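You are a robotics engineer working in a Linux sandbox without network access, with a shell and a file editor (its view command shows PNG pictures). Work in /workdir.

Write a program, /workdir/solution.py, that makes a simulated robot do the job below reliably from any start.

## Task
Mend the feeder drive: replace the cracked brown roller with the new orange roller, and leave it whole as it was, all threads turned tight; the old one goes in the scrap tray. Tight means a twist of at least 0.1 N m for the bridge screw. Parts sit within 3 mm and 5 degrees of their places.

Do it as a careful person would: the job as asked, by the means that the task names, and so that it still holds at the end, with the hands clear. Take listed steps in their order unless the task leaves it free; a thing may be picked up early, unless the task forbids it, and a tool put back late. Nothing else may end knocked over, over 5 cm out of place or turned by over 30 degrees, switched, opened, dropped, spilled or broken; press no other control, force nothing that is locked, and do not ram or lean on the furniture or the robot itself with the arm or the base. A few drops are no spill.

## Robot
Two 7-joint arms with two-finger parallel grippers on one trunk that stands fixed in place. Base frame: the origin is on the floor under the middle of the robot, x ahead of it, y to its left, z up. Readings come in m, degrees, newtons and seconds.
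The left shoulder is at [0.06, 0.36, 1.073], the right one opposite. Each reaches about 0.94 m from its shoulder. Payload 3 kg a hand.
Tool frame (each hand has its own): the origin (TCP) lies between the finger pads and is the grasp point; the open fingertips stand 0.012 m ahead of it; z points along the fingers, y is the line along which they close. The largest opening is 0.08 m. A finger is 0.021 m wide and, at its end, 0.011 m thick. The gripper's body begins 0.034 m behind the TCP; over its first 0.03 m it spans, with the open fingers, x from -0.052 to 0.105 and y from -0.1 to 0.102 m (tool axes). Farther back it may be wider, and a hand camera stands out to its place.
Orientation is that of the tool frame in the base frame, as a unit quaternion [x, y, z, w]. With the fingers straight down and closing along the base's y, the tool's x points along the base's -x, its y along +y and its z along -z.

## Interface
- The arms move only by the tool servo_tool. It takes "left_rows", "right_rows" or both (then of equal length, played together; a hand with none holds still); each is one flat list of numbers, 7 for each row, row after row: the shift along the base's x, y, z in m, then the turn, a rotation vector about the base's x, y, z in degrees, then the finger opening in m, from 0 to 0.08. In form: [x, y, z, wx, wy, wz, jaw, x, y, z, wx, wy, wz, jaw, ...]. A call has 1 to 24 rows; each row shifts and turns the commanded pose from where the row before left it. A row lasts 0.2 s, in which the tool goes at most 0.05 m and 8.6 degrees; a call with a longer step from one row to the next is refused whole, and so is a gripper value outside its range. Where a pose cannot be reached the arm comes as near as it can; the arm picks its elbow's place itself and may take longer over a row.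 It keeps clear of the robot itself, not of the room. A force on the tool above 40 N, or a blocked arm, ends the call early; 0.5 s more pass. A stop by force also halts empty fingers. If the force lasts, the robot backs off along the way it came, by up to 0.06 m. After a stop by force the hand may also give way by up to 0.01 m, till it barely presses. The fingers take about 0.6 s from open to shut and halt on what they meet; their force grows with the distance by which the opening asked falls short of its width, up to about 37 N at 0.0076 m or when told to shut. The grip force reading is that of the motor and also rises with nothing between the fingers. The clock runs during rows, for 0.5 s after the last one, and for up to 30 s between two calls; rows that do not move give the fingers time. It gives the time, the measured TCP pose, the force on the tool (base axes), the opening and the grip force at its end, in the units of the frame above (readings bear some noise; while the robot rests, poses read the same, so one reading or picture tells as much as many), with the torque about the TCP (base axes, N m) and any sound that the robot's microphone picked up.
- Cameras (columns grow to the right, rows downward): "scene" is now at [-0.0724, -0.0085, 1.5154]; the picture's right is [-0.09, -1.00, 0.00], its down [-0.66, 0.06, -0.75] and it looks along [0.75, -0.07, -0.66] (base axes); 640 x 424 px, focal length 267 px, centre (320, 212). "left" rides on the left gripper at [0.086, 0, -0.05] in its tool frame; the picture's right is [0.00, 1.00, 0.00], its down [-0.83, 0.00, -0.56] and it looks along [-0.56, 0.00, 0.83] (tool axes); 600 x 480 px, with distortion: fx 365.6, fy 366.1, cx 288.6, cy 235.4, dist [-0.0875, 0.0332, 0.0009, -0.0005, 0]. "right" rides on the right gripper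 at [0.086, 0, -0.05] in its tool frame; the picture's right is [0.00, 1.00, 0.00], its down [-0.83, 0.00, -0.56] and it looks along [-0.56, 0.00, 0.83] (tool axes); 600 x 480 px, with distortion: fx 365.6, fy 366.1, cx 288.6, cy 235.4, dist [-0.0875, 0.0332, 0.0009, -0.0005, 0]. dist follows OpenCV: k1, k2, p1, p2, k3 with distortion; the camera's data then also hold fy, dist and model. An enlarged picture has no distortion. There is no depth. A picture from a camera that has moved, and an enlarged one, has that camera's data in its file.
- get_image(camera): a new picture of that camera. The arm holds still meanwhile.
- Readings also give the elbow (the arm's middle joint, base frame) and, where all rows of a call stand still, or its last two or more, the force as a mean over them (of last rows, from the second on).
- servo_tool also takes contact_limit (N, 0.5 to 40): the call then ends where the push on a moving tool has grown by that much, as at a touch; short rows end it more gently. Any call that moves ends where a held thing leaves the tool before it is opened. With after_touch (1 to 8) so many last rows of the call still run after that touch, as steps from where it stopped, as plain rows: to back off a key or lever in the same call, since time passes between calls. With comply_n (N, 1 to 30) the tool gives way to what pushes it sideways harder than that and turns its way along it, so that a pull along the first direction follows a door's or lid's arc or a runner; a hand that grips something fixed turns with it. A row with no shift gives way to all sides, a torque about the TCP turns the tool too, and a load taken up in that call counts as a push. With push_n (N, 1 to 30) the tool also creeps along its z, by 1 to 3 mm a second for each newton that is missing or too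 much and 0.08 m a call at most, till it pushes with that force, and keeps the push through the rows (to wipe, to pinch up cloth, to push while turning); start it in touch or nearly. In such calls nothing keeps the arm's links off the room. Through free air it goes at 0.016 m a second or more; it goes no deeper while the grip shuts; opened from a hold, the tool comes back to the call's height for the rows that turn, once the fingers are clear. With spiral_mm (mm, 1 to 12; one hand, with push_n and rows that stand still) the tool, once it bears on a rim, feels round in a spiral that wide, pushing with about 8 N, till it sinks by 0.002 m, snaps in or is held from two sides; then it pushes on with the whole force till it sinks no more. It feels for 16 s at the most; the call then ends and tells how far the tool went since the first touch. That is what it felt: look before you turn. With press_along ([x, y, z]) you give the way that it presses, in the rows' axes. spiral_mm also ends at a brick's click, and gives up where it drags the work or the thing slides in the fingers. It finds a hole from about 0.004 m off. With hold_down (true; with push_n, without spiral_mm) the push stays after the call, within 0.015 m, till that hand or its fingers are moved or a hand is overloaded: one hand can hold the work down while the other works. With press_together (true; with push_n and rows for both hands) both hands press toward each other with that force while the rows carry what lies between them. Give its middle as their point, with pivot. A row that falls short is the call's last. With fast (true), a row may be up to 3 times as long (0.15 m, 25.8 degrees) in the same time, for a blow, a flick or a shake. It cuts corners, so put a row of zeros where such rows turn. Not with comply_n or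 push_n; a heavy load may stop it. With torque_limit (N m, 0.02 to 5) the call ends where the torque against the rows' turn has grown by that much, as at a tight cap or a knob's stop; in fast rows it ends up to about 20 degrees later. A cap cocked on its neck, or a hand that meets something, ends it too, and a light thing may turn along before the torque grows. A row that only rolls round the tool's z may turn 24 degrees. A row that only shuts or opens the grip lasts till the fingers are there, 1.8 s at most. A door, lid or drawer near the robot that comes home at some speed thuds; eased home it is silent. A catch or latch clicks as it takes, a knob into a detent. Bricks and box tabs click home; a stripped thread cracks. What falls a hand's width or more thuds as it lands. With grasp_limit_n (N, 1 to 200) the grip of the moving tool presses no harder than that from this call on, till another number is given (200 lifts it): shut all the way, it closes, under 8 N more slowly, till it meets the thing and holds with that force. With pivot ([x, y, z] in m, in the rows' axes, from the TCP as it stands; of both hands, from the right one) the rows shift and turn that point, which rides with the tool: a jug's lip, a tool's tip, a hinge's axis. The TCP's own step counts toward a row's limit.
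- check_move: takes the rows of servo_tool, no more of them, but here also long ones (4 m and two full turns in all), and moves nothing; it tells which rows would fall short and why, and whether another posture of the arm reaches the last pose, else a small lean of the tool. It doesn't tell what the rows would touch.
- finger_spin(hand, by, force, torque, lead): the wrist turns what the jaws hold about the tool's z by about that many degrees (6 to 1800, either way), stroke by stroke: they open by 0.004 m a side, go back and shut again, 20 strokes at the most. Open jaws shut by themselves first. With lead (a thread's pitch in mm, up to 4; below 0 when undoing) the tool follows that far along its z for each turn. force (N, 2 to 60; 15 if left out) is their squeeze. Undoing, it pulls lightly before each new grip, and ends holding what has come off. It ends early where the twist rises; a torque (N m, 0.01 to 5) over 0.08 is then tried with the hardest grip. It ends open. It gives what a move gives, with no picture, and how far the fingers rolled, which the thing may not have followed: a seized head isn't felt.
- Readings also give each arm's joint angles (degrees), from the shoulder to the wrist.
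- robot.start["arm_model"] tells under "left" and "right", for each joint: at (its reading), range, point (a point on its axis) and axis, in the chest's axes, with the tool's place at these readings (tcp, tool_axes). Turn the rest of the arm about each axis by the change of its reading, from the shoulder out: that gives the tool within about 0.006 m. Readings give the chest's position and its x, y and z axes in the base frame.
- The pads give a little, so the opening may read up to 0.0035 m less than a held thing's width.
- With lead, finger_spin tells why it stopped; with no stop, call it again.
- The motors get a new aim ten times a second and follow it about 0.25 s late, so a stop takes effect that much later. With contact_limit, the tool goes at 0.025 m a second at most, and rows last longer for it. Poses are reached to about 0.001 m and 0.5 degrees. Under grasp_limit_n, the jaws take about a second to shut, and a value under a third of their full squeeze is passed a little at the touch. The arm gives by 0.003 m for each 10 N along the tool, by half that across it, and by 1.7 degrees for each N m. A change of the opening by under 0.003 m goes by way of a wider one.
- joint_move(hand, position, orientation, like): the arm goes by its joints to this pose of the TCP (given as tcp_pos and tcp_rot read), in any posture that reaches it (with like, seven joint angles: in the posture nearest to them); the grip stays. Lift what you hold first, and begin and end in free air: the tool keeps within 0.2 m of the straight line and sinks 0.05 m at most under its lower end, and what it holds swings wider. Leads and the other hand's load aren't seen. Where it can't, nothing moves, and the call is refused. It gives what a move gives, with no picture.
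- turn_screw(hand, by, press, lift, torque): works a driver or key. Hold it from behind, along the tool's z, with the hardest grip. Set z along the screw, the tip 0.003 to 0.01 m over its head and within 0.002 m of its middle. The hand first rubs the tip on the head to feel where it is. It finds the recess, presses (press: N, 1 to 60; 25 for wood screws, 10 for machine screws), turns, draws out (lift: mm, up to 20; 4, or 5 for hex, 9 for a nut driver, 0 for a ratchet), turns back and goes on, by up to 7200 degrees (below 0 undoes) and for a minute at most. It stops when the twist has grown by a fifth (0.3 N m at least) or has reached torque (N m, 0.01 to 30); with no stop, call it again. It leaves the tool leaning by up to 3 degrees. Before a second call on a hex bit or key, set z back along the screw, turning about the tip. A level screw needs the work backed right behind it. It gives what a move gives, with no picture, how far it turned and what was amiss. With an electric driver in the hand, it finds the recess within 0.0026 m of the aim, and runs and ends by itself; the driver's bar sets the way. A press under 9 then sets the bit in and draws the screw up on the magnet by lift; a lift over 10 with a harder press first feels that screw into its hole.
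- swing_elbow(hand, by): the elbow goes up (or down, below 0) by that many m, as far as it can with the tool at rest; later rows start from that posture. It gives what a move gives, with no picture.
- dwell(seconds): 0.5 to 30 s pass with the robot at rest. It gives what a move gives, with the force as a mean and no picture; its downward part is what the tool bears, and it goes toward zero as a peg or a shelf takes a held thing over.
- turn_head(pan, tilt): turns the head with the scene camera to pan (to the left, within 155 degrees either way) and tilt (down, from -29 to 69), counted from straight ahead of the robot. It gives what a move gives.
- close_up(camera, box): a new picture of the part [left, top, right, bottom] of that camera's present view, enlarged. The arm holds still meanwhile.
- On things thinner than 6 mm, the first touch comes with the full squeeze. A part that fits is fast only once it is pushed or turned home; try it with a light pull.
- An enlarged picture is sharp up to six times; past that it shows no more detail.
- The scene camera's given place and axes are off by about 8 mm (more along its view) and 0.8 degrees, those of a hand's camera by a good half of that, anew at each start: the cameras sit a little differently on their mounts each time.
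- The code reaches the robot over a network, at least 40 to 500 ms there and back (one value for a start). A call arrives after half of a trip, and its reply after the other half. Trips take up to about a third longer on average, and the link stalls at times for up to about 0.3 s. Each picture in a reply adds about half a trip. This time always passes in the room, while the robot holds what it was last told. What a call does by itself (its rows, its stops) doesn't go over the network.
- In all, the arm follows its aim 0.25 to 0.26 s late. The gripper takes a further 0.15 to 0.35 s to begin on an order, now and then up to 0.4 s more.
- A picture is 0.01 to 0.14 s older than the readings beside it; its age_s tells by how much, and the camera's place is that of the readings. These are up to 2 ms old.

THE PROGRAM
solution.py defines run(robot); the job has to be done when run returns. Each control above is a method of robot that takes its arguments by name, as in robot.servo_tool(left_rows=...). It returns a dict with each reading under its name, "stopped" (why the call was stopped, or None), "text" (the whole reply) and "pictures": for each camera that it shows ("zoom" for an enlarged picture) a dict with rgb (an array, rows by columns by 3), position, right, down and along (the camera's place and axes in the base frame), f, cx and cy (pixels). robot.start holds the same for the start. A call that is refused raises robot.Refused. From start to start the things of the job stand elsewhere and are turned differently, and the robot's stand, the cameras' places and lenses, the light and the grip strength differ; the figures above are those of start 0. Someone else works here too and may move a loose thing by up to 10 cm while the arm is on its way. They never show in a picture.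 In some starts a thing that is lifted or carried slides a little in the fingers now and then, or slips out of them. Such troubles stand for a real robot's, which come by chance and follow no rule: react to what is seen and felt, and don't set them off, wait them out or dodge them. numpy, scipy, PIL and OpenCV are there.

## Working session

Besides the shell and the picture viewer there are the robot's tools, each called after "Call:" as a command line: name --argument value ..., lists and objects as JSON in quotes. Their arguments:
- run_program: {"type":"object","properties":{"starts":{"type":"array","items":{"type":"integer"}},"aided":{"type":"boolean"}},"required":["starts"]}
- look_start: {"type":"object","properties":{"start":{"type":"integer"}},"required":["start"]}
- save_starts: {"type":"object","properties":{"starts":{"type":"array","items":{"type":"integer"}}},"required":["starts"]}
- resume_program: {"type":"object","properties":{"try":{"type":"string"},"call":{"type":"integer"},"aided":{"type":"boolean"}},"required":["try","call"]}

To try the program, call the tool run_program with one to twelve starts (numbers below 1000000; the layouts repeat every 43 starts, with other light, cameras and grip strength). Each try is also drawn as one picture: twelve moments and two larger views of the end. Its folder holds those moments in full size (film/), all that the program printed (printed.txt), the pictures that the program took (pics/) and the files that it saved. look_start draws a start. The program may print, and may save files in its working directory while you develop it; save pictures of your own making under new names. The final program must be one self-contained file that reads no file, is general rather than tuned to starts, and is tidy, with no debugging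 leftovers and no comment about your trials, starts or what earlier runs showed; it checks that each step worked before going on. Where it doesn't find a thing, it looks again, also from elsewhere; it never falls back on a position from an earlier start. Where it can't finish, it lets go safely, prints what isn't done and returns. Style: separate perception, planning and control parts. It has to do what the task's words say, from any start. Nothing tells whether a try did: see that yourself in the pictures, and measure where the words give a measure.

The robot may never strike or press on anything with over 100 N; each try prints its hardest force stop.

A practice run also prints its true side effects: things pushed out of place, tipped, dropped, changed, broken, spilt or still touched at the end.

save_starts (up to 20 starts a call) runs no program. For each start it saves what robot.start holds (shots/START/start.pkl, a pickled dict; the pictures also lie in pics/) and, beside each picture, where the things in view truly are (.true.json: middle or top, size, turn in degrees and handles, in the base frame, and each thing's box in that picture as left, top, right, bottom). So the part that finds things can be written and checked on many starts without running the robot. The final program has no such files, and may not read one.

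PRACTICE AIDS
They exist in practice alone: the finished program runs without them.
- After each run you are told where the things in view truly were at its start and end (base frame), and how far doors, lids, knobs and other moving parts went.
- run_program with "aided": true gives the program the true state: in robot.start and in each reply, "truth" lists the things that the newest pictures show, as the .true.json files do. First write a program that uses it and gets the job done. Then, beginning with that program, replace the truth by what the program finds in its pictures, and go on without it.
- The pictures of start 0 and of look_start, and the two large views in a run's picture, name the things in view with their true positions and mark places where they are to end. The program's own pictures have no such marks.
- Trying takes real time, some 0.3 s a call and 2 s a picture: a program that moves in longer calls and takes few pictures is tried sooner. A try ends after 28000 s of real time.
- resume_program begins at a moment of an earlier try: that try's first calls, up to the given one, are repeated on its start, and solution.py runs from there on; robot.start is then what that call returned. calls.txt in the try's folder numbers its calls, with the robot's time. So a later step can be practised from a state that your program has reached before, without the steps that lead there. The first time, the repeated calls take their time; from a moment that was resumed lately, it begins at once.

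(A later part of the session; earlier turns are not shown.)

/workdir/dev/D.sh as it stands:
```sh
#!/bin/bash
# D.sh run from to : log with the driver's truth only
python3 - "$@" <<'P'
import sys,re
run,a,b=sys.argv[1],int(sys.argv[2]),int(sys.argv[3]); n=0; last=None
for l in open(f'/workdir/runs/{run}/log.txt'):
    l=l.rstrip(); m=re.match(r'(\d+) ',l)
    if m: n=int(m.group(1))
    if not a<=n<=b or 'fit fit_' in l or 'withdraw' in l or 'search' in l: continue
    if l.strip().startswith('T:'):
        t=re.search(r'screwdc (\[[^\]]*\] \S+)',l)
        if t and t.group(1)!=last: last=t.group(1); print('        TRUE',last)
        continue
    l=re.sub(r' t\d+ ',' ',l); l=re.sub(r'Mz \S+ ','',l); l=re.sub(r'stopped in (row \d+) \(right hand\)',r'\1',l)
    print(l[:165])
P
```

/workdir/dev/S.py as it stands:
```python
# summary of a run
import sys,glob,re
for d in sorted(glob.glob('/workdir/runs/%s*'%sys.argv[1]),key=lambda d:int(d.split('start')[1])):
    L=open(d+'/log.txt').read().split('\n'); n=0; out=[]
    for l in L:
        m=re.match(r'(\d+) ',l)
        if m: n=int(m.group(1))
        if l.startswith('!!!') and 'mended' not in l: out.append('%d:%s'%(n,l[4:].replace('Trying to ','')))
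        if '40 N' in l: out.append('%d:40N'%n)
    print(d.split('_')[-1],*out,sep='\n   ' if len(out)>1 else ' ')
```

```bash
cd /workdir; python3 dev/S.py 076; cat dev/L.sh; W=150 dev/L.sh 076_start38 70 384 | grep -v "fit \|search" | head -150
```

```text
start35
   236:put on the bridge: the bridge doesn't lift
   271:put in the first screw: the screw slipped out of the fingers
   462:tighten the screws: the screwdriver slipped out of the fingers
   529:TIME CAP
start36
   336:put on the bridge: the bridge doesn't go on its pin
   569:TIME CAP
start37
   135:take out the second screw: the screw doesn't lift
   144:take out the second screw: the screw doesn't lift
   412:tighten the screws: the screwdriver slid in the fingers
start38
   126:take out the second screw: the screw slipped out of the fingers
   198:take out the second screw: the fingers missed the screw
   236:take out the second screw: the fingers missed the screw
   384:TIME CAP
start39 148:take off the cracked roller: the cracked roller slipped out of the fingers
start40
start41
   225:put on the bridge: the bridge slipped out of the fingers
   420:put the screwdriver back: the screwdriver slipped out of the fingers
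   500:put the screwdriver back: the screwdriver doesn't go into its holder
   504:put the screwdriver back: something is in the way of the fallen screwdriver
   508:put the screwdriver back: something is in the way of the fallen screwdriver
   512:put the screwdriver back: something is in the way of the fallen screwdriver
   516:put the screwdriver back: something is in the way of the fallen screwdriver
   520:put the screwdriver back: something is in the way of the fallen screwdriver
   525:put the screwdriver back: something is in the way of the fallen screwdriver
   530:put the screwdriver back: something is in the way of the fallen screwdriver
   532:put the screwdriver back: no room on the bench
   534:take the hands away: no room on the bench
   536:take the hands away: no room on the bench
   538:take the hands away: no room on the bench
   540:take the hands away: no room on the bench
   542:take the hands away: no room on the bench
   543:take the hands away: no room on the bench
   544:take the hands away: no room on the bench
   545:take the hands away: no room on the bench
   546:take the hands away: no room on the bench
   547:take the hands away: no room on the bench
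   555:Not done: put the screwdriver back; put the drive back in its place
start42 379:40N
#!/bin/bash
# L.sh run [from] [to] : log lines between two call numbers
f=$(ls -d /workdir/runs/$1 2>/dev/null || ls -d /workdir/runs/$1* | tail -1)/log.txt
awk -v a=${2:-0} -v b=${3:-99999} -v T=${T:-0} '/^[0-9]+ /{n=$1} n>=a && n<=b && (T || !/^ +T:/)' $f | cut -c1-${W:-210}
70 r take_off.feel t135 [ 705.  -154.1  804.4] y-14/0.2 F [-0.2, 1.1, 0.0] Mz -0.01 g 0.0185 j10,43,8 
71 r take_off.grip t137 [ 704.7 -154.2  804.2] y-14/0.2 F [0.0, 0.1, -0.5] Mz 0.03 g 0.0097 j10,43,8 
72 r take_off.unseat.feel t138 [ 704.2 -154.   808. ] y-14/0.2 F [0.7, 0.0, -0.6] Mz 0.0 g 0.0097 j10,43,8 
73 r take_off.unseat.feel t139 [ 704.6 -154.3  815.3] y-14/0.2 F [0.3, 0.7, 0.0] Mz -0.04 g 0.0097 j10,42,8 
74 r take_off.lay_down.travel t144 [ 721.6 -275.6  782.5] y-44/0.3 F [0.7, 0.0, -0.5] Mz 0.06 g 0.0096 j6,44,1 
75 r take_off.lay_down.feel t146 [ 720.2 -276.2  756.9] y-44/0.3 F [0.1, 0.1, -0.1] Mz 0.01 g 0.0096 j6,47,1 stopped in row 8 (right hand): touch
76 r take_off.lay_down.grip t148 [ 720.9 -276.   756.9] y-44/0.1 F [0.0, -0.3, 0.3] Mz 0.0 g 0.0186 j6,47,1 
77 r take_off.lay_down.move t149 [ 720.8 -276.3  797.9] y-44/0.1 F [0.3, 0.2, -0.9] Mz -0.06 g 0.0186 j6,42,1 
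===== 77 take out the second screw
78 r straddle.sight_drive.travel t152 [723.4 -86.3 855. ] y-15/0.3 F [0.5, -0.2, -1.1] Mz 0.01 g 0.0186 j16,45,8 
79 get_image right undo.straddle.sight_drive
80 r undo.straddle.move t154 [739.9 -18.7 824.5] y-15/0.0 F [0.0, 0.5, -0.8] Mz 0.04 g 0.0186 j22,56,7 
81 r undo.straddle.roll t155 [740.3 -18.7 824.8] y-48/0.3 F [-0.4, 0.0, 0.2] Mz 0.0 g 0.0186 j26,56,1 
82 r undo.straddle.move t157 [740.3 -18.1 814.2] y-47/0.1 F [-1.3, -0.5, -0.2] Mz 0.01 g 0.0186 j26,57,2 
83 r undo.straddle.move t158 [740.  -21.  816.2] y-47/0.1 F [-0.8, 0.3, -0.2] Mz -0.05 g 0.0186 j26,57,2 
84 r undo.straddle.move t158 [740.6 -18.  815.4] y-47/0.1 F [0.1, 0.2, 0.5] Mz 0.01 g 0.0186 j26,58,2 
85 r undo.straddle.feel t161 [741.7 -17.5 804.1] y-47/0.1 F [0.5, -0.4, -0.4] Mz 0.01 g 0.0186 j26,59,1 stopped in row 11 (right hand): touch
86 r undo.straddle.move t162 [741.3 -18.4 805.7] y-47/0.1 F [-0.5, -0.4, -0.3] Mz -0.01 g 0.0186 j26,59,1 
87 r take_off.undo.grip t164 [740.4 -18.7 805.6] y-47/0.2 F [-3.0, -2.0, 0.8] Mz 0.01 g 0.0086 j26,59,1 
88 r take_off.undo.roll t167 [740.6 -19.4 806.4] y197/0.2 F [-5.0, -4.0, 3.0] Mz 0.01 g 0.0087 j4,66,37 
89 r undo.swing_back.grip t169 [740.5 -19.4 806.4] y197/0.3 F [0.4, 0.4, 0.0] Mz 0.03 g 0.019 j4,66,37 
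90 r take_off.undo.swing_back t172 [740.7 -18.7 805.6] y-47/0.2 F [1.0, -0.5, -0.3] Mz 0.02 g 0.019 j28,59,-2 
91 r undo.swing_back.move t173 [741.2 -17.8 806.2] y-47/0.1 F [0.2, 0.4, 0.6] Mz 0.0 g 0.019 j28,59,-2 
92 r take_off.undo.grip t174 [741.3 -18.  805.1] y-47/0.5 F [-4.6, -5.2, 2.5] Mz -0.03 g 0.0089 j28,59,-2 
93 r take_off.undo.roll t177 [739.7 -18.3 805.6] y197/0.3 F [-6.1, -5.1, -0.3] Mz -0.01 g 0.009 j5,65,36 
94 r undo.swing_back.grip t180 [739.8 -18.3 805.6] y197/0.3 F [-0.2, -0.4, 0.0] Mz 0.01 g 0.0193 j5,65,36 
95 r take_off.undo.swing_back t183 [741.1 -16.3 806.4] y-47/0.1 F [-0.7, -0.7, 0.0] Mz 0.02 g 0.0193 j29,59,-4 
96 r undo.swing_back.move t184 [742.6 -18.1 806.7] y-47/0.2 F [-0.2, -0.1, 0.4] Mz 0.0 g 0.0193 j29,59,-4 
97 r take_off.undo.grip t186 [740.9 -18.1 806.1] y-47/0.3 F [-4.0, -2.0, 0.6] Mz 0.03 g 0.0091 j29,59,-4 
98 r take_off.undo.roll t188 [741.1 -19.9 807.5] y197/0.4 F [-8.8, -3.4, 2.2] Mz 0.0 g 0.009 j5,65,35 
99 r undo.swing_back.grip t190 [741.1 -19.9 807.5] y197/0.5 F [0.6, 0.5, 0.2] Mz -0.01 g 0.0191 j5,65,35 
100 r take_off.undo.swing_back t194 [741.6 -17.7 806.5] y-47/0.2 F [0.3, 0.6, -0.2] Mz 0.03 g 0.0191 j29,59,-4 
101 r undo.swing_back.move t195 [741.8 -17.8 806.9] y-47/0.6 F [0.5, -0.7, -0.6] Mz 0.0 g 0.0191 j30,59,-4 
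102 r take_off.undo.grip t196 [741.2 -18.2 806.7] y-47/0.6 F [-2.7, -2.2, 0.7] Mz -0.01 g 0.0094 j30,59,-4 
103 r take_off.undo.roll t199 [741.3 -18.5 807.8] y197/0.6 F [-3.7, -3.0, -0.7] Mz 0.0 g 0.0093 j6,65,34 
104 r undo.swing_back.grip t201 [742.6 -17.2 807.7] y197/0.4 F [-0.7, -0.7, 0.4] Mz 0.04 g 0.0189 j6,65,34 
105 r take_off.undo.swing_back t204 [741.5 -17.1 807.9] y-47/0.1 F [-0.2, -0.3, 0.0] Mz -0.02 g 0.0189 j29,59,-4 
106 r undo.swing_back.move t205 [742.1 -18.3 806.5] y-47/0.1 F [-0.2, 0.3, 0.6] Mz -0.01 g 0.0189 j29,59,-4 
107 r take_off.undo.grip t207 [742.7 -17.8 807. ] y-47/0.2 F [-0.8, -2.1, 0.1] Mz 0.0 g 0.0093 j29,59,-4 
108 r take_off.undo.roll t210 [742.3 -18.8 807.5] y197/0.6 F [-2.0, -0.6, 0.6] Mz -0.01 g 0.0093 j6,65,34 
109 r undo.swing_back.grip t211 [742.1 -17.8 806.7] y196/0.3 F [0.7, -0.2, -0.6] Mz 0.03 g 0.0186 j6,65,34 
110 r take_off.undo.swing_back t215 [742.1 -19.1 806.3] y-47/0.3 F [-0.3, 0.3, 0.1] Mz -0.01 g 0.0186 j29,59,-4 
111 r undo.swing_back.move t216 [742.7 -17.3 807.7] y-47/0.2 F [0.2, 0.0, -0.2] Mz -0.01 g 0.0186 j29,59,-4 
112 r take_off.undo.grip t217 [744.2 -17.8 806.1] y-48/0.4 F [-1.7, -1.5, -0.7] Mz -0.01 g 0.0095 j29,59,-4 
113 r take_off.undo.roll t220 [742.1 -17.7 808.2] y197/0.3 F [-0.9, -0.3, 0.6] Mz -0.01 g 0.0095 j5,65,36 
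114 r undo.screw_holds.feel t221 [742.6 -16.5 810.6] y197/0.3 F [-0.2, 0.7, 0.6] Mz -0.04 g 0.0095 j5,65,36 
115 r undo.screw_holds.move t222 [742.1 -17.5 807.4] y197/0.3 F [0.0, 0.1, 0.3] Mz 0.0 g 0.0095 j5,65,36 
116 r undo.leave_screw.grip t224 [742.1 -17.5 807.5] y197/0.3 F [-0.6, -0.4, -0.1] Mz 0.02 g 0.0186 j5,65,36 
117 r undo.leave_screw.move t225 [742.1 -18.  839.1] y197/0.2 F [0.3, 0.5, 0.2] Mz -0.03 g 0.0186 j4,62,36 
118 r undo.leave_screw.roll t227 [742.1 -17.1 838.4] y-15/0.0 F [-0.7, -0.9, 0.2] Mz 0.01 g 0.0186 j26,56,2 
119 r take_off.sight_drive.travel t229 [741.  -18.1 856.3] y-15/0.2 F [0.1, 0.5, -0.1] Mz 0.04 g 0.0186 j24,54,4 
120 get_image right take_off.sight_drive
121 r take_off.move t231 [740.8 -17.8 835.1] y-15/0.1 F [0.7, -0.3, -0.1] Mz 0.02 g 0.0186 j24,56,4 
122 r take_off.feel t233 [741.8 -17.2 803.9] y-15/0.2 F [-0.7, -1.0, -0.2] Mz -0.02 g 0.0186 j24,59,4 
123 r take_off.grip t234 [742.4 -18.2 805.2] y-15/0.4 F [0.5, -0.2, 1.8] Mz 0.02 g 0.0096 j24,59,3 
124 r take_off.unseat.feel t235 [741.4 -18.5 808.5] y-15/0.2 F [0.2, 0.4, -0.8] Mz -0.02 g 0.0096 j24,58,3 
125 r take_off.unseat.feel t237 [740.9 -18.6 815. ] y-15/0.2 F [-0.8, -1.1, 0.2] Mz 0.03 g 0.0096 j24,58,3 
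126 r take_off.lay_down.travel t242 [ 739.2 -235.9  918.5] y15/0.6 F [0.6, 1.1, 0.9] Mz 0.03 g 0.0004 j3,34,8 stopped in row 19 (right hand): the held
!!! Trying to take out the second screw: the screw slipped out of the fingers
127 l recover.withdraw.grip t243 [ 452.1  449.3 1081.5] y0/0.1 F [-0.7, 0.5, -0.5] Mz -0.04 g 0.08 j-6,-26,-7 
128 r recover.withdraw.grip t245 [ 739.8 -235.2  916.5] y15/0.6 F [-0.8, 0.0, 0.2] Mz 0.01 g 0.019 j3,34,8 
129 r recover.withdraw t246 [ 739.7 -233.7  965.9] y15/0.6 F [0.2, 0.1, -0.7] Mz 0.0 g 0.019 j3,31,9 
130 r take_off.feel_for.travel t250 [741.2 -18.1 853. ] y-15/0.1 F [0.4, 0.4, -0.6] Mz -0.02 g 0.0319 j24,54,5 
131 r take_off.feel_for.feel t253 [741.6 -18.  803.3] y-15/0.0 F [-0.3, 0.2, 0.6] Mz -0.02 g 0.0319 j24,59,4 
132 r take_off.feel_for.grip t255 [741.5 -17.9 803.3] y-15/0.0 F [-0.1, 0.9, -0.5] Mz 0.02 g 0.0 j24,59,4 
133 r take_off.feel_for.grip t257 [741.6 -18.  803.3] y-15/0.0 F [-0.8, -0.2, 0.1] Mz 0.0 g 0.0318 j24,59,4 
134 r take_off.feel_for.move t258 [741.9 -18.9 843.3] y-15/0.0 F [1.0, 0.1, -0.6] Mz -0.02 g 0.0318 j24,55,4 
135 r find.leads.travel t261 [711.1 -19.  932.6] y0/0.1 F [0.5, -0.3, 0.5] Mz 0.02 g 0.08 j22,42,7 
136 close_up right find.leads.screws_near
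137 close_up right find.leads.screws_near
      locate screw None
138 close_up right find.leads.screws_near
      locate screw None
139 close_up right find.leads.screws_near
      locate screw None
140 close_up right find.leads.screws_near
      locate screw None
141 close_up right find.leads.screws_near
      locate screw None
142 close_up right find.leads.screws_near
      locate screw None
143 r find.leads.travel t282 [741.  -47.6 932.7] y90/0.1 F [-0.2, 0.5, -0.2] Mz -0.03 g 0.08 j10,47,22 
144 close_up right find.leads.screws_near
145 close_up right find.leads.screws_near
      locate screw None
146 close_up right find.leads.screws_near
      locate screw None
147 close_up right find.leads.screws_near
      locate screw None
148 close_up right find.leads.screws_near
      locate screw None
149 close_up right find.leads.screws_near
      locate screw None
150 close_up right find.leads.screws_near
      locate screw None
151 r find.leads.travel t310 [723.9   7.6 933.8] y-60/0.4 F [0.0, 0.2, 0.6] Mz 0.03 g 0.08 j31,48,-4 
152 close_up right find.leads.screws_near
153 close_up right find.leads.screws_near
      locate screw None
154 close_up right find.leads.screws_near
      locate screw None
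155 close_up right find.leads.screws_near
      locate screw None
156 close_up right find.leads.screws_near
      locate screw None
157 close_up right find.leads.screws_near
      locate screw None
158 close_up right find.leads.screws_near
      locate screw None
159 r find.leads.travel t334 [760.1 -18.5 935.1] y123/0.1 F [-1.0, 0.2, -0.2] Mz -0.02 g 0.08 j13,56,24 
160 r find.leads.travel t337 [768.1 -23.3 933.3] y170/0.2 F [0.0, 0.4, 0.2] Mz -0.02 g 0.08 j10,59,30 
161 close_up right find.leads.screws_near
162 close_up right find.leads.screws_near
      locate screw None
163 close_up right find.leads.screws_near
      locate screw None
164 close_up right find.leads.screws_near
      locate screw None
165 close_up right find.leads.screws_near
      locate screw None
166 close_up right find.leads.screws_near
      locate screw None
167 close_up right find.leads.screws_near
      locate screw None
168 r find.leads.travel t373 [709.5 -19.4 984.9] y-0/0.3 F [-0.3, -0.3, 0.3] Mz -0.04 g 0.08 j23,38,7 
169 r find.leads.travel t374 [ 710.   -20.2 1009.5] y-0/0.3 F [-0.5, 0.9, -0.4] Mz 0.03 g 0.08 j23,38,7 
170 close_up right find.leads.screws_near
171 close_up right find.leads.screws_near
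      locate screw None
172 close_up right find.leads.screws_near
      locate screw None
173 close_up right find.leads.screws_near
      locate screw None
174 close_up right find.leads.screws_near
      locate screw None
175 close_up right find.leads.screws_near
      locate screw None
176 close_up right find.leads.screws_near
      locate screw None
177 r find.leads.travel t405 [ 739.7  -49.3 1008. ] y90/0.3 F [0.2, 0.3, -0.5] Mz -0.02 g 0.08 j10,43,22 
178 close_up right find.leads.screws_near
179 close_up right find.leads.screws_near
      locate screw None
180 close_up right find.leads.screws_near
      locate screw None
181 close_up right find.leads.screws_near
      locate screw None
182 close_up right find.leads.screws_near
      locate screw None
183 close_up right find.leads.screws_near
```

```bash
cd /workdir; W=130 dev/L.sh 076_start38 184 384 | grep -v "fit \|search\|screws_near\|locate screw None" | sed 's/ F \[.*Mz [^ ]*//' | head -70; echo; dev/D.sh 076_start41 410 545 | grep -v "holster_driver.move\|fit " | cut -c1-140 | awk '!/holster_driver.feel/ || /touch/'
```

```text
185 r find.close_in.travel t442 [700.  -20.4 856. ] y-15/32.2 g 0.0289 j43,41,-16 
186 r find.close_in.travel t442 [700.  -20.7 856. ] y-15/32.1 g 0.0289 j43,41,-16 
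187 close_up right grab.find.close_in
188 r find.close_in.travel t450 [699.7 -20.9 855.9] y165/32.1 g 0.0289 j20,40,11 
189 r find.close_in.travel t451 [699.7 -20.9 855.9] y165/32.1 g 0.0289 j20,40,11 
190 close_up right grab.find.close_in
      locate screw (array([703.2, -29.1, 795.7]), 'y-105/76 q0.44')
191 r find.close_in.travel t455 [698.9 -30.1 856.2] y165/32.1 g 0.0289 j19,40,11 
192 close_up right grab.find.close_in
      locate screw (array([698.5, -29.5, 781.5]), 'y-105/73 q0.56')
193 r find.close_in.travel t460 [693.5 -30.4 841.4] y165/32.1 g 0.0289 j20,41,10 
194 close_up right grab.find.close_in
195 r pick_up.grab.travel t466 [694.1 -32.4 815.4] y-15/32.0 g 0.0289 j43,44,-18 
196 r pick_up.grab.travel t467 [693.9 -32.4 815.3] y-15/32.0 g 0.0289 j43,44,-18 
197 r pick_up.grab.feel t469 [694.4 -33.1 792.1] y-15/32.1 g 0.0289 j44,48,-18 
198 r pick_up.grab.grip t470 [694.3 -33.2 792. ] y-15/32.0 g 0.0001 j44,48,-18 
!!! Trying to take out the second screw: the fingers missed the screw
199 l recover.withdraw.grip t472 [ 452.   449.4 1081.5] y0/0.1 g 0.08 j-6,-26,-7 
200 r recover.withdraw.grip t473 [694.3 -33.2 792. ] y-15/32.1 g 0.019 j44,48,-18 
201 r recover.withdraw t475 [693.4 -33.  841.2] y-15/32.1 g 0.019 j43,41,-17 
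202 r find.close_in.travel t481 [693.5 -31.8 842.2] y165/31.9 g 0.0293 j20,41,10 
203 r find.close_in.travel t482 [693.5 -31.8 842.2] y165/31.9 g 0.0293 j20,41,10 
204 close_up right grab.find.close_in
      locate screw (array([704.3, -27.6, 795.7]), 'y-105/76 q0.33')
205 r find.close_in.travel t486 [700.4 -26.8 856.8] y165/31.9 g 0.0293 j19,40,11 
206 close_up right grab.find.close_in
      locate screw (array([700.8, -26.3, 781.6]), 'y-105/75 q0.49')
207 r find.close_in.travel t490 [696.3 -25.4 841.6] y165/31.9 g 0.0293 j20,42,10 
208 close_up right grab.find.close_in
      locate screw (array([692.4, -31.6, 760.4]), 'y-105/70 q0.44')
209 r find.close_in.travel t499 [688.3 -29.  821.7] y-15/32.2 g 0.0293 j44,43,-18 
210 r find.close_in.travel t500 [688.1 -28.9 821.2] y-15/32.2 g 0.0293 j44,43,-17 
211 close_up right grab.find.close_in
212 r find.close_in.travel t507 [686.2 -28.  820.2] y165/32.1 g 0.0293 j21,43,9 
213 r find.close_in.travel t508 [686.1 -27.9 820.1] y165/32.1 g 0.0293 j21,43,9 
214 close_up right grab.find.close_in
215 r find.leads.travel t517 [675.6 -29.5 934.1] y33/6.6 g 0.0794 j22,32,9 
216 r find.leads.travel t519 [672.7 -31.7 935.2] y0/0.4 g 0.0794 j24,34,5 
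224 r find.leads.travel t537 [702.7 -62.2 933.7] y90/0.3 g 0.0794 j10,38,20 
      locate screw (array([699.3, -23.3, 781.6]), 'y-104/76 q0.45')
232 r find.close_in.travel t558 [694.7 -18.8 843.5] y166/31.8 g 0.0286 j20,42,11 
233 close_up right grab.find.close_in
234 r pick_up.grab.travel t560 [697.7 -16.1 817.6] y165/31.8 g 0.0286 j21,45,10 
235 r pick_up.grab.feel t562 [699.7 -16.1 792.7] y165/31.8 g 0.0286 j21,48,10 
236 r pick_up.grab.grip t563 [699.7 -16.2 792.5] y165/31.8 g 0.0 j21,48,10 
!!! Trying to take out the second screw: the fingers missed the screw
237 l recover.withdraw.grip t564 [ 452.   449.4 1081.5] y0/0.1 g 0.08 j-6,-26,-7 
238 r recover.withdraw.grip t565 [699.7 -16.2 792.5] y165/31.8 g 0.0188 j21,48,10 
239 r recover.withdraw t567 [698.3 -19.1 841.6] y165/31.8 g 0.0188 j19,42,12 
240 r find.close_in.travel t573 [697.5 -21.5 842.8] y-15/31.7 g 0.0288 j42,42,-14 
241 r find.close_in.travel t574 [697.5 -21.7 842.8] y-15/31.6 g 0.0288 j42,42,-14 
242 close_up right grab.find.close_in
243 r find.close_in.travel t582 [697.4 -21.9 842.4] y144/4.3 g 0.0288 j2,52,34 
244 r find.close_in.travel t584 [698.  -21.7 839.1] y165/0.3 g 0.0288 j-0,55,38 
245 close_up right grab.find.close_in
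246 r find.leads.travel t592 [677.2 -23.8 935.4] y7/0.3 g 0.0798 j15,37,17 
247 r find.leads.travel t594 [676.8 -24.1 934.9] y-0/0.3 g 0.0798 j16,36,16 
255 r find.leads.travel t613 [707.5 -52.  935. ] y90/0.4 g 0.0798 j2,42,31 
263 r find.leads.travel t633 [692.    1.2 934.2] y-60/0.5 g 0.0798 j25,40,7 
271 r find.leads.travel t652 [726.2 -24.1 935.9] y123/0.5 g 0.0798 j3,50,36 
272 r find.leads.travel t655 [735.  -30.4 933.6] y170/0.5 g 0.0798 j-0,53,42 
280 r find.leads.travel t675 [676.7 -27.8 987.4] y-0/0.3 g 0.0798 j15,33,17 
281 r find.leads.travel t676 [ 677.5  -25.8 1009.7] y-0/0.3 g 0.0798 j15,31,17 
289 r find.leads.travel t696 [ 706.4  -56.8 1011.4] y90/0.4 g 0.0798 j2,37,32 
297 r find.leads.travel t718 [689.5  -1.5 986.5] y-60/0.3 g 0.0798 j25,37,6 
298 r find.leads.travel t720 [ 691.5   -0.6 1010. ] y-60/0.3 g 0.0798 j25,36,6 
      locate screw (array([ 664.2, -123.8,  781.6]), 'y75/75 q0.51')
306 r find.close_in.travel t741 [ 665.6 -128.8  843. ] y-15/32.1 g 0.0287 j4,52,17 
307 close_up right grab.find.close_in
      locate screw (array([ 667.4, -132.1,  760.4]), 'y75/72 q0.59')

410 r tighten_screws.tighten [693.5 -32.8 973.4] y84/1.6 F [-0.7, 0.7, 0.4] g 0.0287 j11,36,20 row 8: the torque grew by the amount asked; t
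411 r tighten_screws.tighten [693.8 -32.3 973.4] y79/1.5 F [-1.0, -1.7, 9.5] g 0.0287 j12,36,19
412 r tighten_screws.tighten [695.1 -32.2 972.9] y73/1.6 F [-1.5, 0.0, 9.5] g 0.0287 j13,35,18
413 r tighten_screws.tighten [695.3 -32.1 972.9] y75/1.5 F [-0.3, -0.2, 10.2] g 0.0287 j12,36,19
414 r tighten_screws.tighten.feel [694.6 -34.  983. ] y75/1.6 F [-0.1, 0.3, -1.9] g 0.0287 j12,35,19
===== 414 put the screwdriver back
415 r return_driver.measure_tip.travel [ 644.8 -260.1  945.8] y105/0.2 F [0.0, -0.5, -1.4] g 0.0286 j-9,17,20
416 r return_driver.measure_tip.feel [ 643.5 -260.7  921.7] y105/0.2 F [-0.7, -0.1, 0.5] g 0.0286 j-9,19,19 row 15: touch
417 r return_driver.measure_tip.move [ 643.6 -261.1  934.9] y105/0.2 F [0.2, 0.3, -1.3] g 0.0286 j-9,18,20
418 close_up right return_driver.measure_tip
419 r return_driver.measure_tip.move [ 641.6 -261.7  950.7] y105/0.3 F [0.3, 0.1, -1.2] g 0.0286 j-10,16,20
420 r return_driver.travel [ 727.3 -265.9 1050.1] y47/1.3 F [0.7, -0.3, -0.4] g 0.0001 j-1,22,11 row 15: the held thing left the tool; the c
!!! Trying to put the screwdriver back: the screwdriver slipped out of the fingers
423 r return_driver.sight_driver.travel [ 781.8 -303.6  984.3] y15/0.0 F [0.1, -1.0, -0.3] g 0.0598 j2,36,4
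424 get_image right return_driver.sight_driver
      holder [ 783.3 -303. ] [[776.2, -301.0]] [1.45]
425 r find.leads.travel [ 696.4 -265.2  934.4] y-0/0.2 F [0.3, -0.5, 0.2] g 0.0801 j6,25,2
426 get_image right grab.find.leads
427 r find.leads.travel [ 727.5 -295.4  934.8] y90/0.3 F [0.1, 0.0, 0.1] g 0.0801 j-8,30,16
428 get_image right grab.find.leads
      locate fallen screwdriver (array([ 547.2, -238.6,  756.7]), 'y-118/0 q0.35')
      locate fallen screwdriver None
429 r find.close_in.travel [ 571.7 -249.9  907.7] y-28/24.0 F [-0.1, 0.8, 0.3] g 0.0501 j18,7,-7
430 get_image right grab.find.close_in
431 r pick_up.grab.travel [ 543.3 -238.9  793.9] y-29/23.7 F [0.8, 0.6, 0.1] g 0.0501 j24,24,-13
432 r pick_up.grab.feel [ 543.6 -236.1  760. ] y-29/23.7 F [-0.4, -0.2, -0.5] g 0.0501 j45,34,-34
433 r pick_up.grab.grip [ 543.4 -235.7  759.7] y-29/24.1 F [0.0, -0.7, 1.3] g 0.0328 j47,35,-36
434 r pick_up.grab.feel [ 541.8 -237.2  769.8] y-30/24.1 F [1.0, 0.0, -0.4] g 0.0314 j49,33,-37
435 r sight_driver.retrieve_driver.travel [ 673.5 -273.4  893.3] y63/10.8 F [1.0, 0.3, -1.4] g 0.0314 j-3,23,12
436 r sight_driver.retrieve_driver.travel [ 774.6 -302.7 1060. ] y135/0.4 F [-0.5, 0.0, -0.3] g 0.0314 j-16,35,29
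437 r sight_driver.retrieve_driver.travel [ 774.6 -302.8 1059.9] y135/0.4 F [0.2, -0.4, -1.1] g 0.0314 j-16,35,29
438 r sight_driver.retrieve_driver.move [ 775.3 -300.8  997.9] y135/61.8 F [-0.5, 0.1, -1.2] g 0.0314 j6,26,7
440 r retrieve_driver.holster_driver.feel [ 775.3 -302.2  976.2] y135/61.8 F [0.6, -0.6, 1.6] g 0.0313 j7,28,7 row 8: touch
443 r retrieve_driver.holster_driver.feel [ 777.4 -299.4  975.6] y135/61.7 F [-0.1, 1.0, 0.6] g 0.0313 j7,29,6 row 8: touch
446 r retrieve_driver.holster_driver.feel [ 777.7 -303.4  974.3] y134/61.6 F [0.8, -0.9, 0.6] g 0.0313 j7,29,6 row 8: touch
449 r retrieve_driver.holster_driver.feel [ 778.3 -298.6  975.1] y134/61.6 F [0.6, 0.8, 0.0] g 0.0313 j8,29,6 row 8: touch
452 r retrieve_driver.holster_driver.feel [ 772.3 -303.2  974.9] y134/61.6 F [0.9, 0.2, 1.0] g 0.0313 j8,28,6 row 7: touch
455 r retrieve_driver.holster_driver.feel [ 774.7 -297.9  975.3] y134/62.0 F [-0.1, -0.4, 1.2] g 0.0313 j8,28,5 row 8: touch
458 r retrieve_driver.holster_driver.feel [ 775.8 -304.7  975.8] y134/61.3 F [-0.9, 0.4, 1.0] g 0.0313 j8,28,5 row 7: touch
461 r retrieve_driver.holster_driver.feel [ 781.4 -302.5  976.1] y135/61.7 F [0.4, -0.2, 1.0] g 0.0313 j8,29,5 row 7: touch
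464 r retrieve_driver.holster_driver.feel [ 768.2 -302.2  975.1] y135/61.7 F [0.2, 0.4, 0.1] g 0.0313 j8,28,5 row 6: touch
467 r retrieve_driver.holster_driver.feel [ 774.9 -295.   974.6] y135/61.8 F [-0.5, -0.4, 2.2] g 0.0313 j9,29,5 row 7: touch
470 r retrieve_driver.holster_driver.feel [ 780.4 -304.4  974.8] y135/61.7 F [0.2, -0.6, 0.8] g 0.0313 j8,29,4 row 7: touch
473 r retrieve_driver.holster_driver.feel [ 772.5 -304.9  974.9] y135/61.7 F [-0.2, 0.7, 1.4] g 0.0313 j9,28,4 row 7: touch
476 r retrieve_driver.holster_driver.feel [ 780.5 -297.1  974.6] y135/61.7 F [0.4, -0.1, 1.3] g 0.0313 j9,30,4 row 7: touch
479 r retrieve_driver.holster_driver.feel [ 772.  -297.7  968.2] y135/61.7 F [0.5, -0.7, 2.5] g 0.0313 j10,29,4 row 8: touch
482 r retrieve_driver.holster_driver.feel [ 777.8 -308.2  974. ] y135/61.8 F [0.5, -0.1, 1.1] g 0.0313 j9,29,3 row 7: touch
485 r retrieve_driver.holster_driver.feel [ 784.  -303.7  974.8] y135/62.0 F [0.1, -0.6, 0.8] g 0.0313 j10,30,3 row 7: touch
488 r retrieve_driver.holster_driver.feel [ 768.8 -300.9  974.9] y135/61.9 F [-0.6, -0.2, 0.1] g 0.0313 j10,28,3 row 7: touch
491 r retrieve_driver.holster_driver.feel [ 775.7 -293.1  974.6] y135/61.8 F [0.1, -0.4, -0.6] g 0.0313 j11,29,3 row 6: touch
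494 r retrieve_driver.holster_driver.feel [ 776.1 -301.9  975.1] y135/61.8 F [0.0, -0.2, 1.2] g 0.0313 j10,29,2 row 6: touch
497 r retrieve_driver.holster_driver.feel [ 771.9 -306.1  974.3] y135/61.8 F [0.0, 0.8, 0.4] g 0.0313 j10,28,2 row 6: touch
499 r sight_driver.retrieve_driver.move [ 770.9 -306.6 1047. ] y135/61.8 F [0.7, 0.0, -1.2] g 0.0313 j9,21,3
500 r sight_driver.retrieve_driver.move [ 774.7 -300.  1058.8] y135/0.2 F [-0.4, -0.3, 0.3] g 0.0313 j-10,34,21
!!! Trying to put the screwdriver back: the screwdriver doesn't go into its holder
!!! Trying to put the screwdriver back: something is in the way of the fallen screwdriver
!!! Trying to put the screwdriver back: something is in the way of the fallen screwdriver
!!! Trying to put the screwdriver back: something is in the way of the fallen screwdriver
!!! Trying to put the screwdriver back: something is in the way of the fallen screwdriver
!!! Trying to put the screwdriver back: something is in the way of the fallen screwdriver
!!! Trying to put the screwdriver back: something is in the way of the fallen screwdriver
!!! Trying to put the screwdriver back: something is in the way of the fallen screwdriver
!!! Trying to put the screwdriver back: no room on the bench
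===== 532 take the hands away
!!! Trying to take the hands away: no room on the bench
!!! Trying to take the hands away: no room on the bench
!!! Trying to take the hands away: no room on the bench
!!! Trying to take the hands away: no room on the bench
!!! Trying to take the hands away: no room on the bench
!!! Trying to take the hands away: no room on the bench
!!! Trying to take the hands away: no room on the bench
!!! Trying to take the hands away: no room on the bench
```

```bash
cd /workdir; W=170 dev/L.sh 076_start41 500 555 | sed 's/Mz [^ ]*//' | grep -v "^!!!.*hands away"; grep -c "" runs/076_start41/calls.txt; tail -3 runs/076_start41/calls.txt | cut -c1-200
```

```text
500 r sight_driver.retrieve_driver.move t1031 [ 774.7 -300.  1058.8] y135/0.2 F [-0.4, -0.3, 0.3]  g 0.0313 j-10,34,21 
!!! Trying to put the screwdriver back: the screwdriver doesn't go into its holder
501 l recover.withdraw.grip t1032 [ 448.9  448.1 1078.6] y-0/0.3 F [0.3, -0.3, -0.4]  g 0.0464 j-8,-26,-4 
502 r withdraw.lay_down.travel t1039 [ 731.7 -415.6  783.9] y110/19.7 F [0.6, 0.8, -1.0]  g 0.0313 j-26,51,21 
503 r withdraw.lay_down.travel t1041 [ 721.4 -442.8  784.8] y105/24.0 F [0.0, -0.2, -0.4]  g 0.0313 j-29,52,22 
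504 r withdraw.lay_down.feel t1043 [ 722.3 -442.1  769.5] y105/24.0 F [-0.3, -0.3, -0.9]  g 0.0313 j-29,54,21 stopped in row 6 (right hand): touch
!!! Trying to put the screwdriver back: something is in the way of the fallen screwdriver
505 l recover.withdraw.grip t1044 [ 449.   448.3 1078.6] y-0/0.3 F [0.2, -0.1, -0.1]  g 0.0464 j-8,-26,-4 
506 r recover.withdraw t1046 [ 721.8 -442.3  818.6] y105/24.0 F [-0.4, 0.7, -1.3]  g 0.0313 j-30,48,22 
507 r withdraw.lay_down.travel t1050 [ 690.6 -576.9  783.9] y135/24.2 F [-1.0, 0.0, -1.7]  g 0.0313 j-35,59,20 
508 r withdraw.lay_down.feel t1052 [ 691.3 -577.4  770.6] y135/24.1 F [1.2, -1.0, -0.3]  g 0.0313 j-35,60,20 stopped in row 5 (right hand): touch
!!! Trying to put the screwdriver back: something is in the way of the fallen screwdriver
509 l recover.withdraw.grip t1053 [ 449.   448.3 1078.6] y-0/0.3 F [-0.1, 0.1, -0.2]  g 0.0464 j-8,-26,-4 
510 r recover.withdraw t1055 [ 689.6 -578.5  819.1] y135/24.2 F [-0.4, -0.5, -1.3]  g 0.0313 j-36,55,21 
511 r withdraw.lay_down.travel t1061 [ 597.8 -367.7  780.7] y75/24.1 F [0.0, -0.1, -0.9]  g 0.0313 j-35,33,30 
512 r withdraw.lay_down.feel t1063 [ 597.2 -368.   769.7] y75/24.0 F [0.2, -0.4, -0.2]  g 0.0313 j-35,35,30 stopped in row 5 (right hand): touch
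!!! Trying to put the screwdriver back: something is in the way of the fallen screwdriver
513 l recover.withdraw.grip t1064 [ 449.   448.3 1078.6] y-0/0.3 F [0.7, -0.4, -0.8]  g 0.0464 j-8,-26,-4 
514 r recover.withdraw t1066 [ 598.1 -367.3  821. ] y75/24.0 F [-0.1, -0.1, -0.3]  g 0.0313 j-37,28,32 
515 r withdraw.lay_down.travel t1070 [ 598.4 -486.4  781.7] y45/24.1 F [0.0, -0.2, -1.1]  g 0.0313 j-43,33,29 
516 r withdraw.lay_down.feel t1071 [ 599.9 -486.5  768.3] y45/24.1 F [0.1, -0.1, 1.1]  g 0.0313 j-43,36,28 stopped in row 5 (right hand): touch
!!! Trying to put the screwdriver back: something is in the way of the fallen screwdriver
517 l recover.withdraw.grip t1072 [ 449.   448.3 1078.6] y-0/0.3 F [0.2, -0.7, 0.4]  g 0.0464 j-8,-26,-4 
518 r recover.withdraw t1074 [ 600.1 -486.2  819.1] y45/24.1 F [0.5, 0.0, -0.7]  g 0.0313 j-44,28,29 
519 r withdraw.lay_down.travel t1079 [ 792.9 -532.1  784. ] y74/24.0 F [0.7, -0.2, -0.5]  g 0.0313 j-30,62,19 
520 r withdraw.lay_down.feel t1081 [ 793.7 -532.8  769.4] y74/24.0 F [-0.1, 0.7, 0.5]  g 0.0313 j-30,64,19 stopped in row 6 (right hand): touch
!!! Trying to put the screwdriver back: something is in the way of the fallen screwdriver
521 l recover.withdraw.grip t1082 [ 449.   448.3 1078.6] y-0/0.3 F [0.9, -0.1, -0.3]  g 0.0464 j-8,-26,-4 
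522 r recover.withdraw t1084 [ 793.9 -534.   817.9] y74/24.0 F [-0.8, 0.2, -0.5]  g 0.0313 j-31,59,19 
523 r withdraw.lay_down.travel t1091 [ 660.2 -331.   882. ] y-9/14.6 F [0.2, 0.7, -0.7]  g 0.0313 j21,21,-17 
524 r withdraw.lay_down.travel t1095 [ 597.7 -243.3  782.3] y-45/24.3 F [-0.6, 0.0, -1.4]  g 0.0313 j57,38,-39 
525 r withdraw.lay_down.feel t1096 [ 598.7 -242.4  769.9] y-45/24.3 F [0.5, -0.6, 0.4]  g 0.0313 j56,40,-37 stopped in row 6 (right hand): touch
!!! Trying to put the screwdriver back: something is in the way of the fallen screwdriver
526 l recover.withdraw.grip t1098 [ 449.   448.3 1078.6] y-0/0.3 F [0.1, 0.3, 0.0]  g 0.0464 j-8,-26,-4 
527 r recover.withdraw t1100 [ 598.3 -242.9  819.4] y-45/24.1 F [-0.5, 0.2, -0.7]  g 0.0313 j61,33,-43 
528 r withdraw.lay_down.travel t1106 [622.5  52.2 803.5] y-20/23.5 F [0.4, 0.5, -1.3]  g 0.0313 j64,48,-28 
529 r withdraw.lay_down.travel t1108 [626.1 101.  780.9] y-16/24.1 F [0.7, -0.1, -0.9]  g 0.0313 j64,55,-26 
530 r withdraw.lay_down.feel t1110 [628.  101.8 769.8] y-16/24.1 F [-0.5, 0.6, 0.1]  g 0.0313 j63,56,-26 stopped in row 5 (right hand): touch
!!! Trying to put the screwdriver back: something is in the way of the fallen screwdriver
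531 l recover.withdraw.grip t1111 [ 449.   448.3 1078.6] y-0/0.3 F [-0.5, 0.4, 0.1]  g 0.0464 j-8,-26,-4 
532 r recover.withdraw t1113 [626.4  99.4 819.8] y-16/24.1 F [0.1, -0.4, -1.1]  g 0.0313 j64,50,-27 
!!! Trying to put the screwdriver back: no room on the bench
===== 532 take the hands away
533 l recover.withdraw.grip t1115 [ 449.1  448.3 1078.6] y-0/0.3 F [0.2, -1.1, -0.2]  g 0.0464 j-8,-26,-4 
534 r leave.recover.withdraw t1117 [627.8  99.3 869.8] y-16/24.1 F [0.1, 0.5, -0.4]  g 0.0313 j65,45,-28 
535 l recover.withdraw.grip t1119 [ 449.1  448.2 1078.6] y-0/0.3 F [0.0, 1.2, -0.8]  g 0.0464 j-8,-26,-4 
536 r leave.recover.withdraw t1121 [627.1 100.1 921.5] y-16/24.1 F [-0.4, 0.8, -1.0]  g 0.0313 j66,40,-29 
537 l recover.withdraw.grip t1122 [ 449.   448.3 1078.6] y-0/0.3 F [0.6, -0.5, 0.4]  g 0.0464 j-8,-26,-4 
538 r leave.recover.withdraw t1124 [626.2  99.8 970.2] y-16/24.1 F [0.0, 0.4, -1.3]  g 0.0313 j67,35,-30 
539 l recover.withdraw.grip t1126 [ 449.   448.3 1078.6] y-0/0.3 F [0.5, 0.5, 0.2]  g 0.0464 j-8,-26,-4 
540 r leave.recover.withdraw t1128 [ 628.   100.3 1019.7] y-16/24.1 F [-0.3, -0.8, -0.5]  g 0.0313 j67,32,-30 
541 l recover.withdraw.grip t1130 [ 449.1  448.3 1078.6] y-0/0.3 F [0.1, 0.3, 0.2]  g 0.0464 j-8,-26,-4 
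542 r leave.recover.withdraw t1132 [ 627.3  100.5 1070.2] y-16/24.1 F [-0.2, -0.1, -1.3]  g 0.0313 j67,29,-30 
543 l recover.withdraw.grip t1134 [ 449.1  448.3 1078.6] y-0/0.3 F [-1.1, -0.3, -0.5]  g 0.0464 j-8,-26,-4 
544 l recover.withdraw.grip t1136 [ 449.1  448.3 1078.6] y-0/0.3 F [0.0, 0.2, -0.5]  g 0.0464 j-8,-26,-4 
545 l recover.withdraw.grip t1137 [ 449.   448.3 1078.6] y-0/0.3 F [-0.3, -0.1, -0.4]  g 0.0464 j-8,-26,-4 
546 l recover.withdraw.grip t1139 [ 449.1  448.3 1078.6] y-0/0.3 F [0.0, -0.4, -0.6]  g 0.0464 j-8,-26,-4 
547 l recover.withdraw.grip t1141 [ 449.   448.3 1078.6] y-0/0.3 F [0.4, 0.0, 0.1]  g 0.0464 j-8,-26,-4 
548 r leave.feel t1147 [627.9 101.7 972.2] y-16/24.1 F [0.4, -0.6, -0.5]  g 0.0313 j67,36,-30 
549 r leave.feel t1153 [627.9 102.  877. ] y-16/24.1 F [0.1, -0.7, -0.1]  g 0.0313 j65,44,-28 
550 r leave.feel t1158 [626.4 100.2 781.5] y-16/24.1 F [-0.3, 0.8, -0.3]  g 0.0313 j63,54,-25 
551 r leave.feel t1160 [627.1 101.3 769.7] y-16/24.1 F [-0.7, 0.7, -0.1]  g 0.0313 j63,56,-25 stopped in row 5 (right hand): touch
552 r leave.grip t1162 [627.  101.3 769.7] y-16/24.1 F [0.1, 0.5, -0.4]  g 0.0463 j63,56,-25 
553 r leave.move t1166 [ 625.9   99.9 1068.9] y-16/24.1 F [-0.7, -0.5, -0.1]  g 0.0463 j67,29,-29 
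554 r leave.travel t1171 [ 458.  -422.9  940.2] y-0/1.1 F [0.5, 1.0, -0.5]  g 0.0463 j40,-20,-52 
555 r leave.travel t1174 [ 449.  -450.2 1079.5] y0/0.2 F [-0.2, -0.6, 0.0]  g 0.0463 j34,-36,-42 
!!! Not done: put the screwdriver back; put the drive back in its place
555
553 1165.8 s servo_tool
554 1171.4 s servo_tool
555 1173.7 s servo_tool
```

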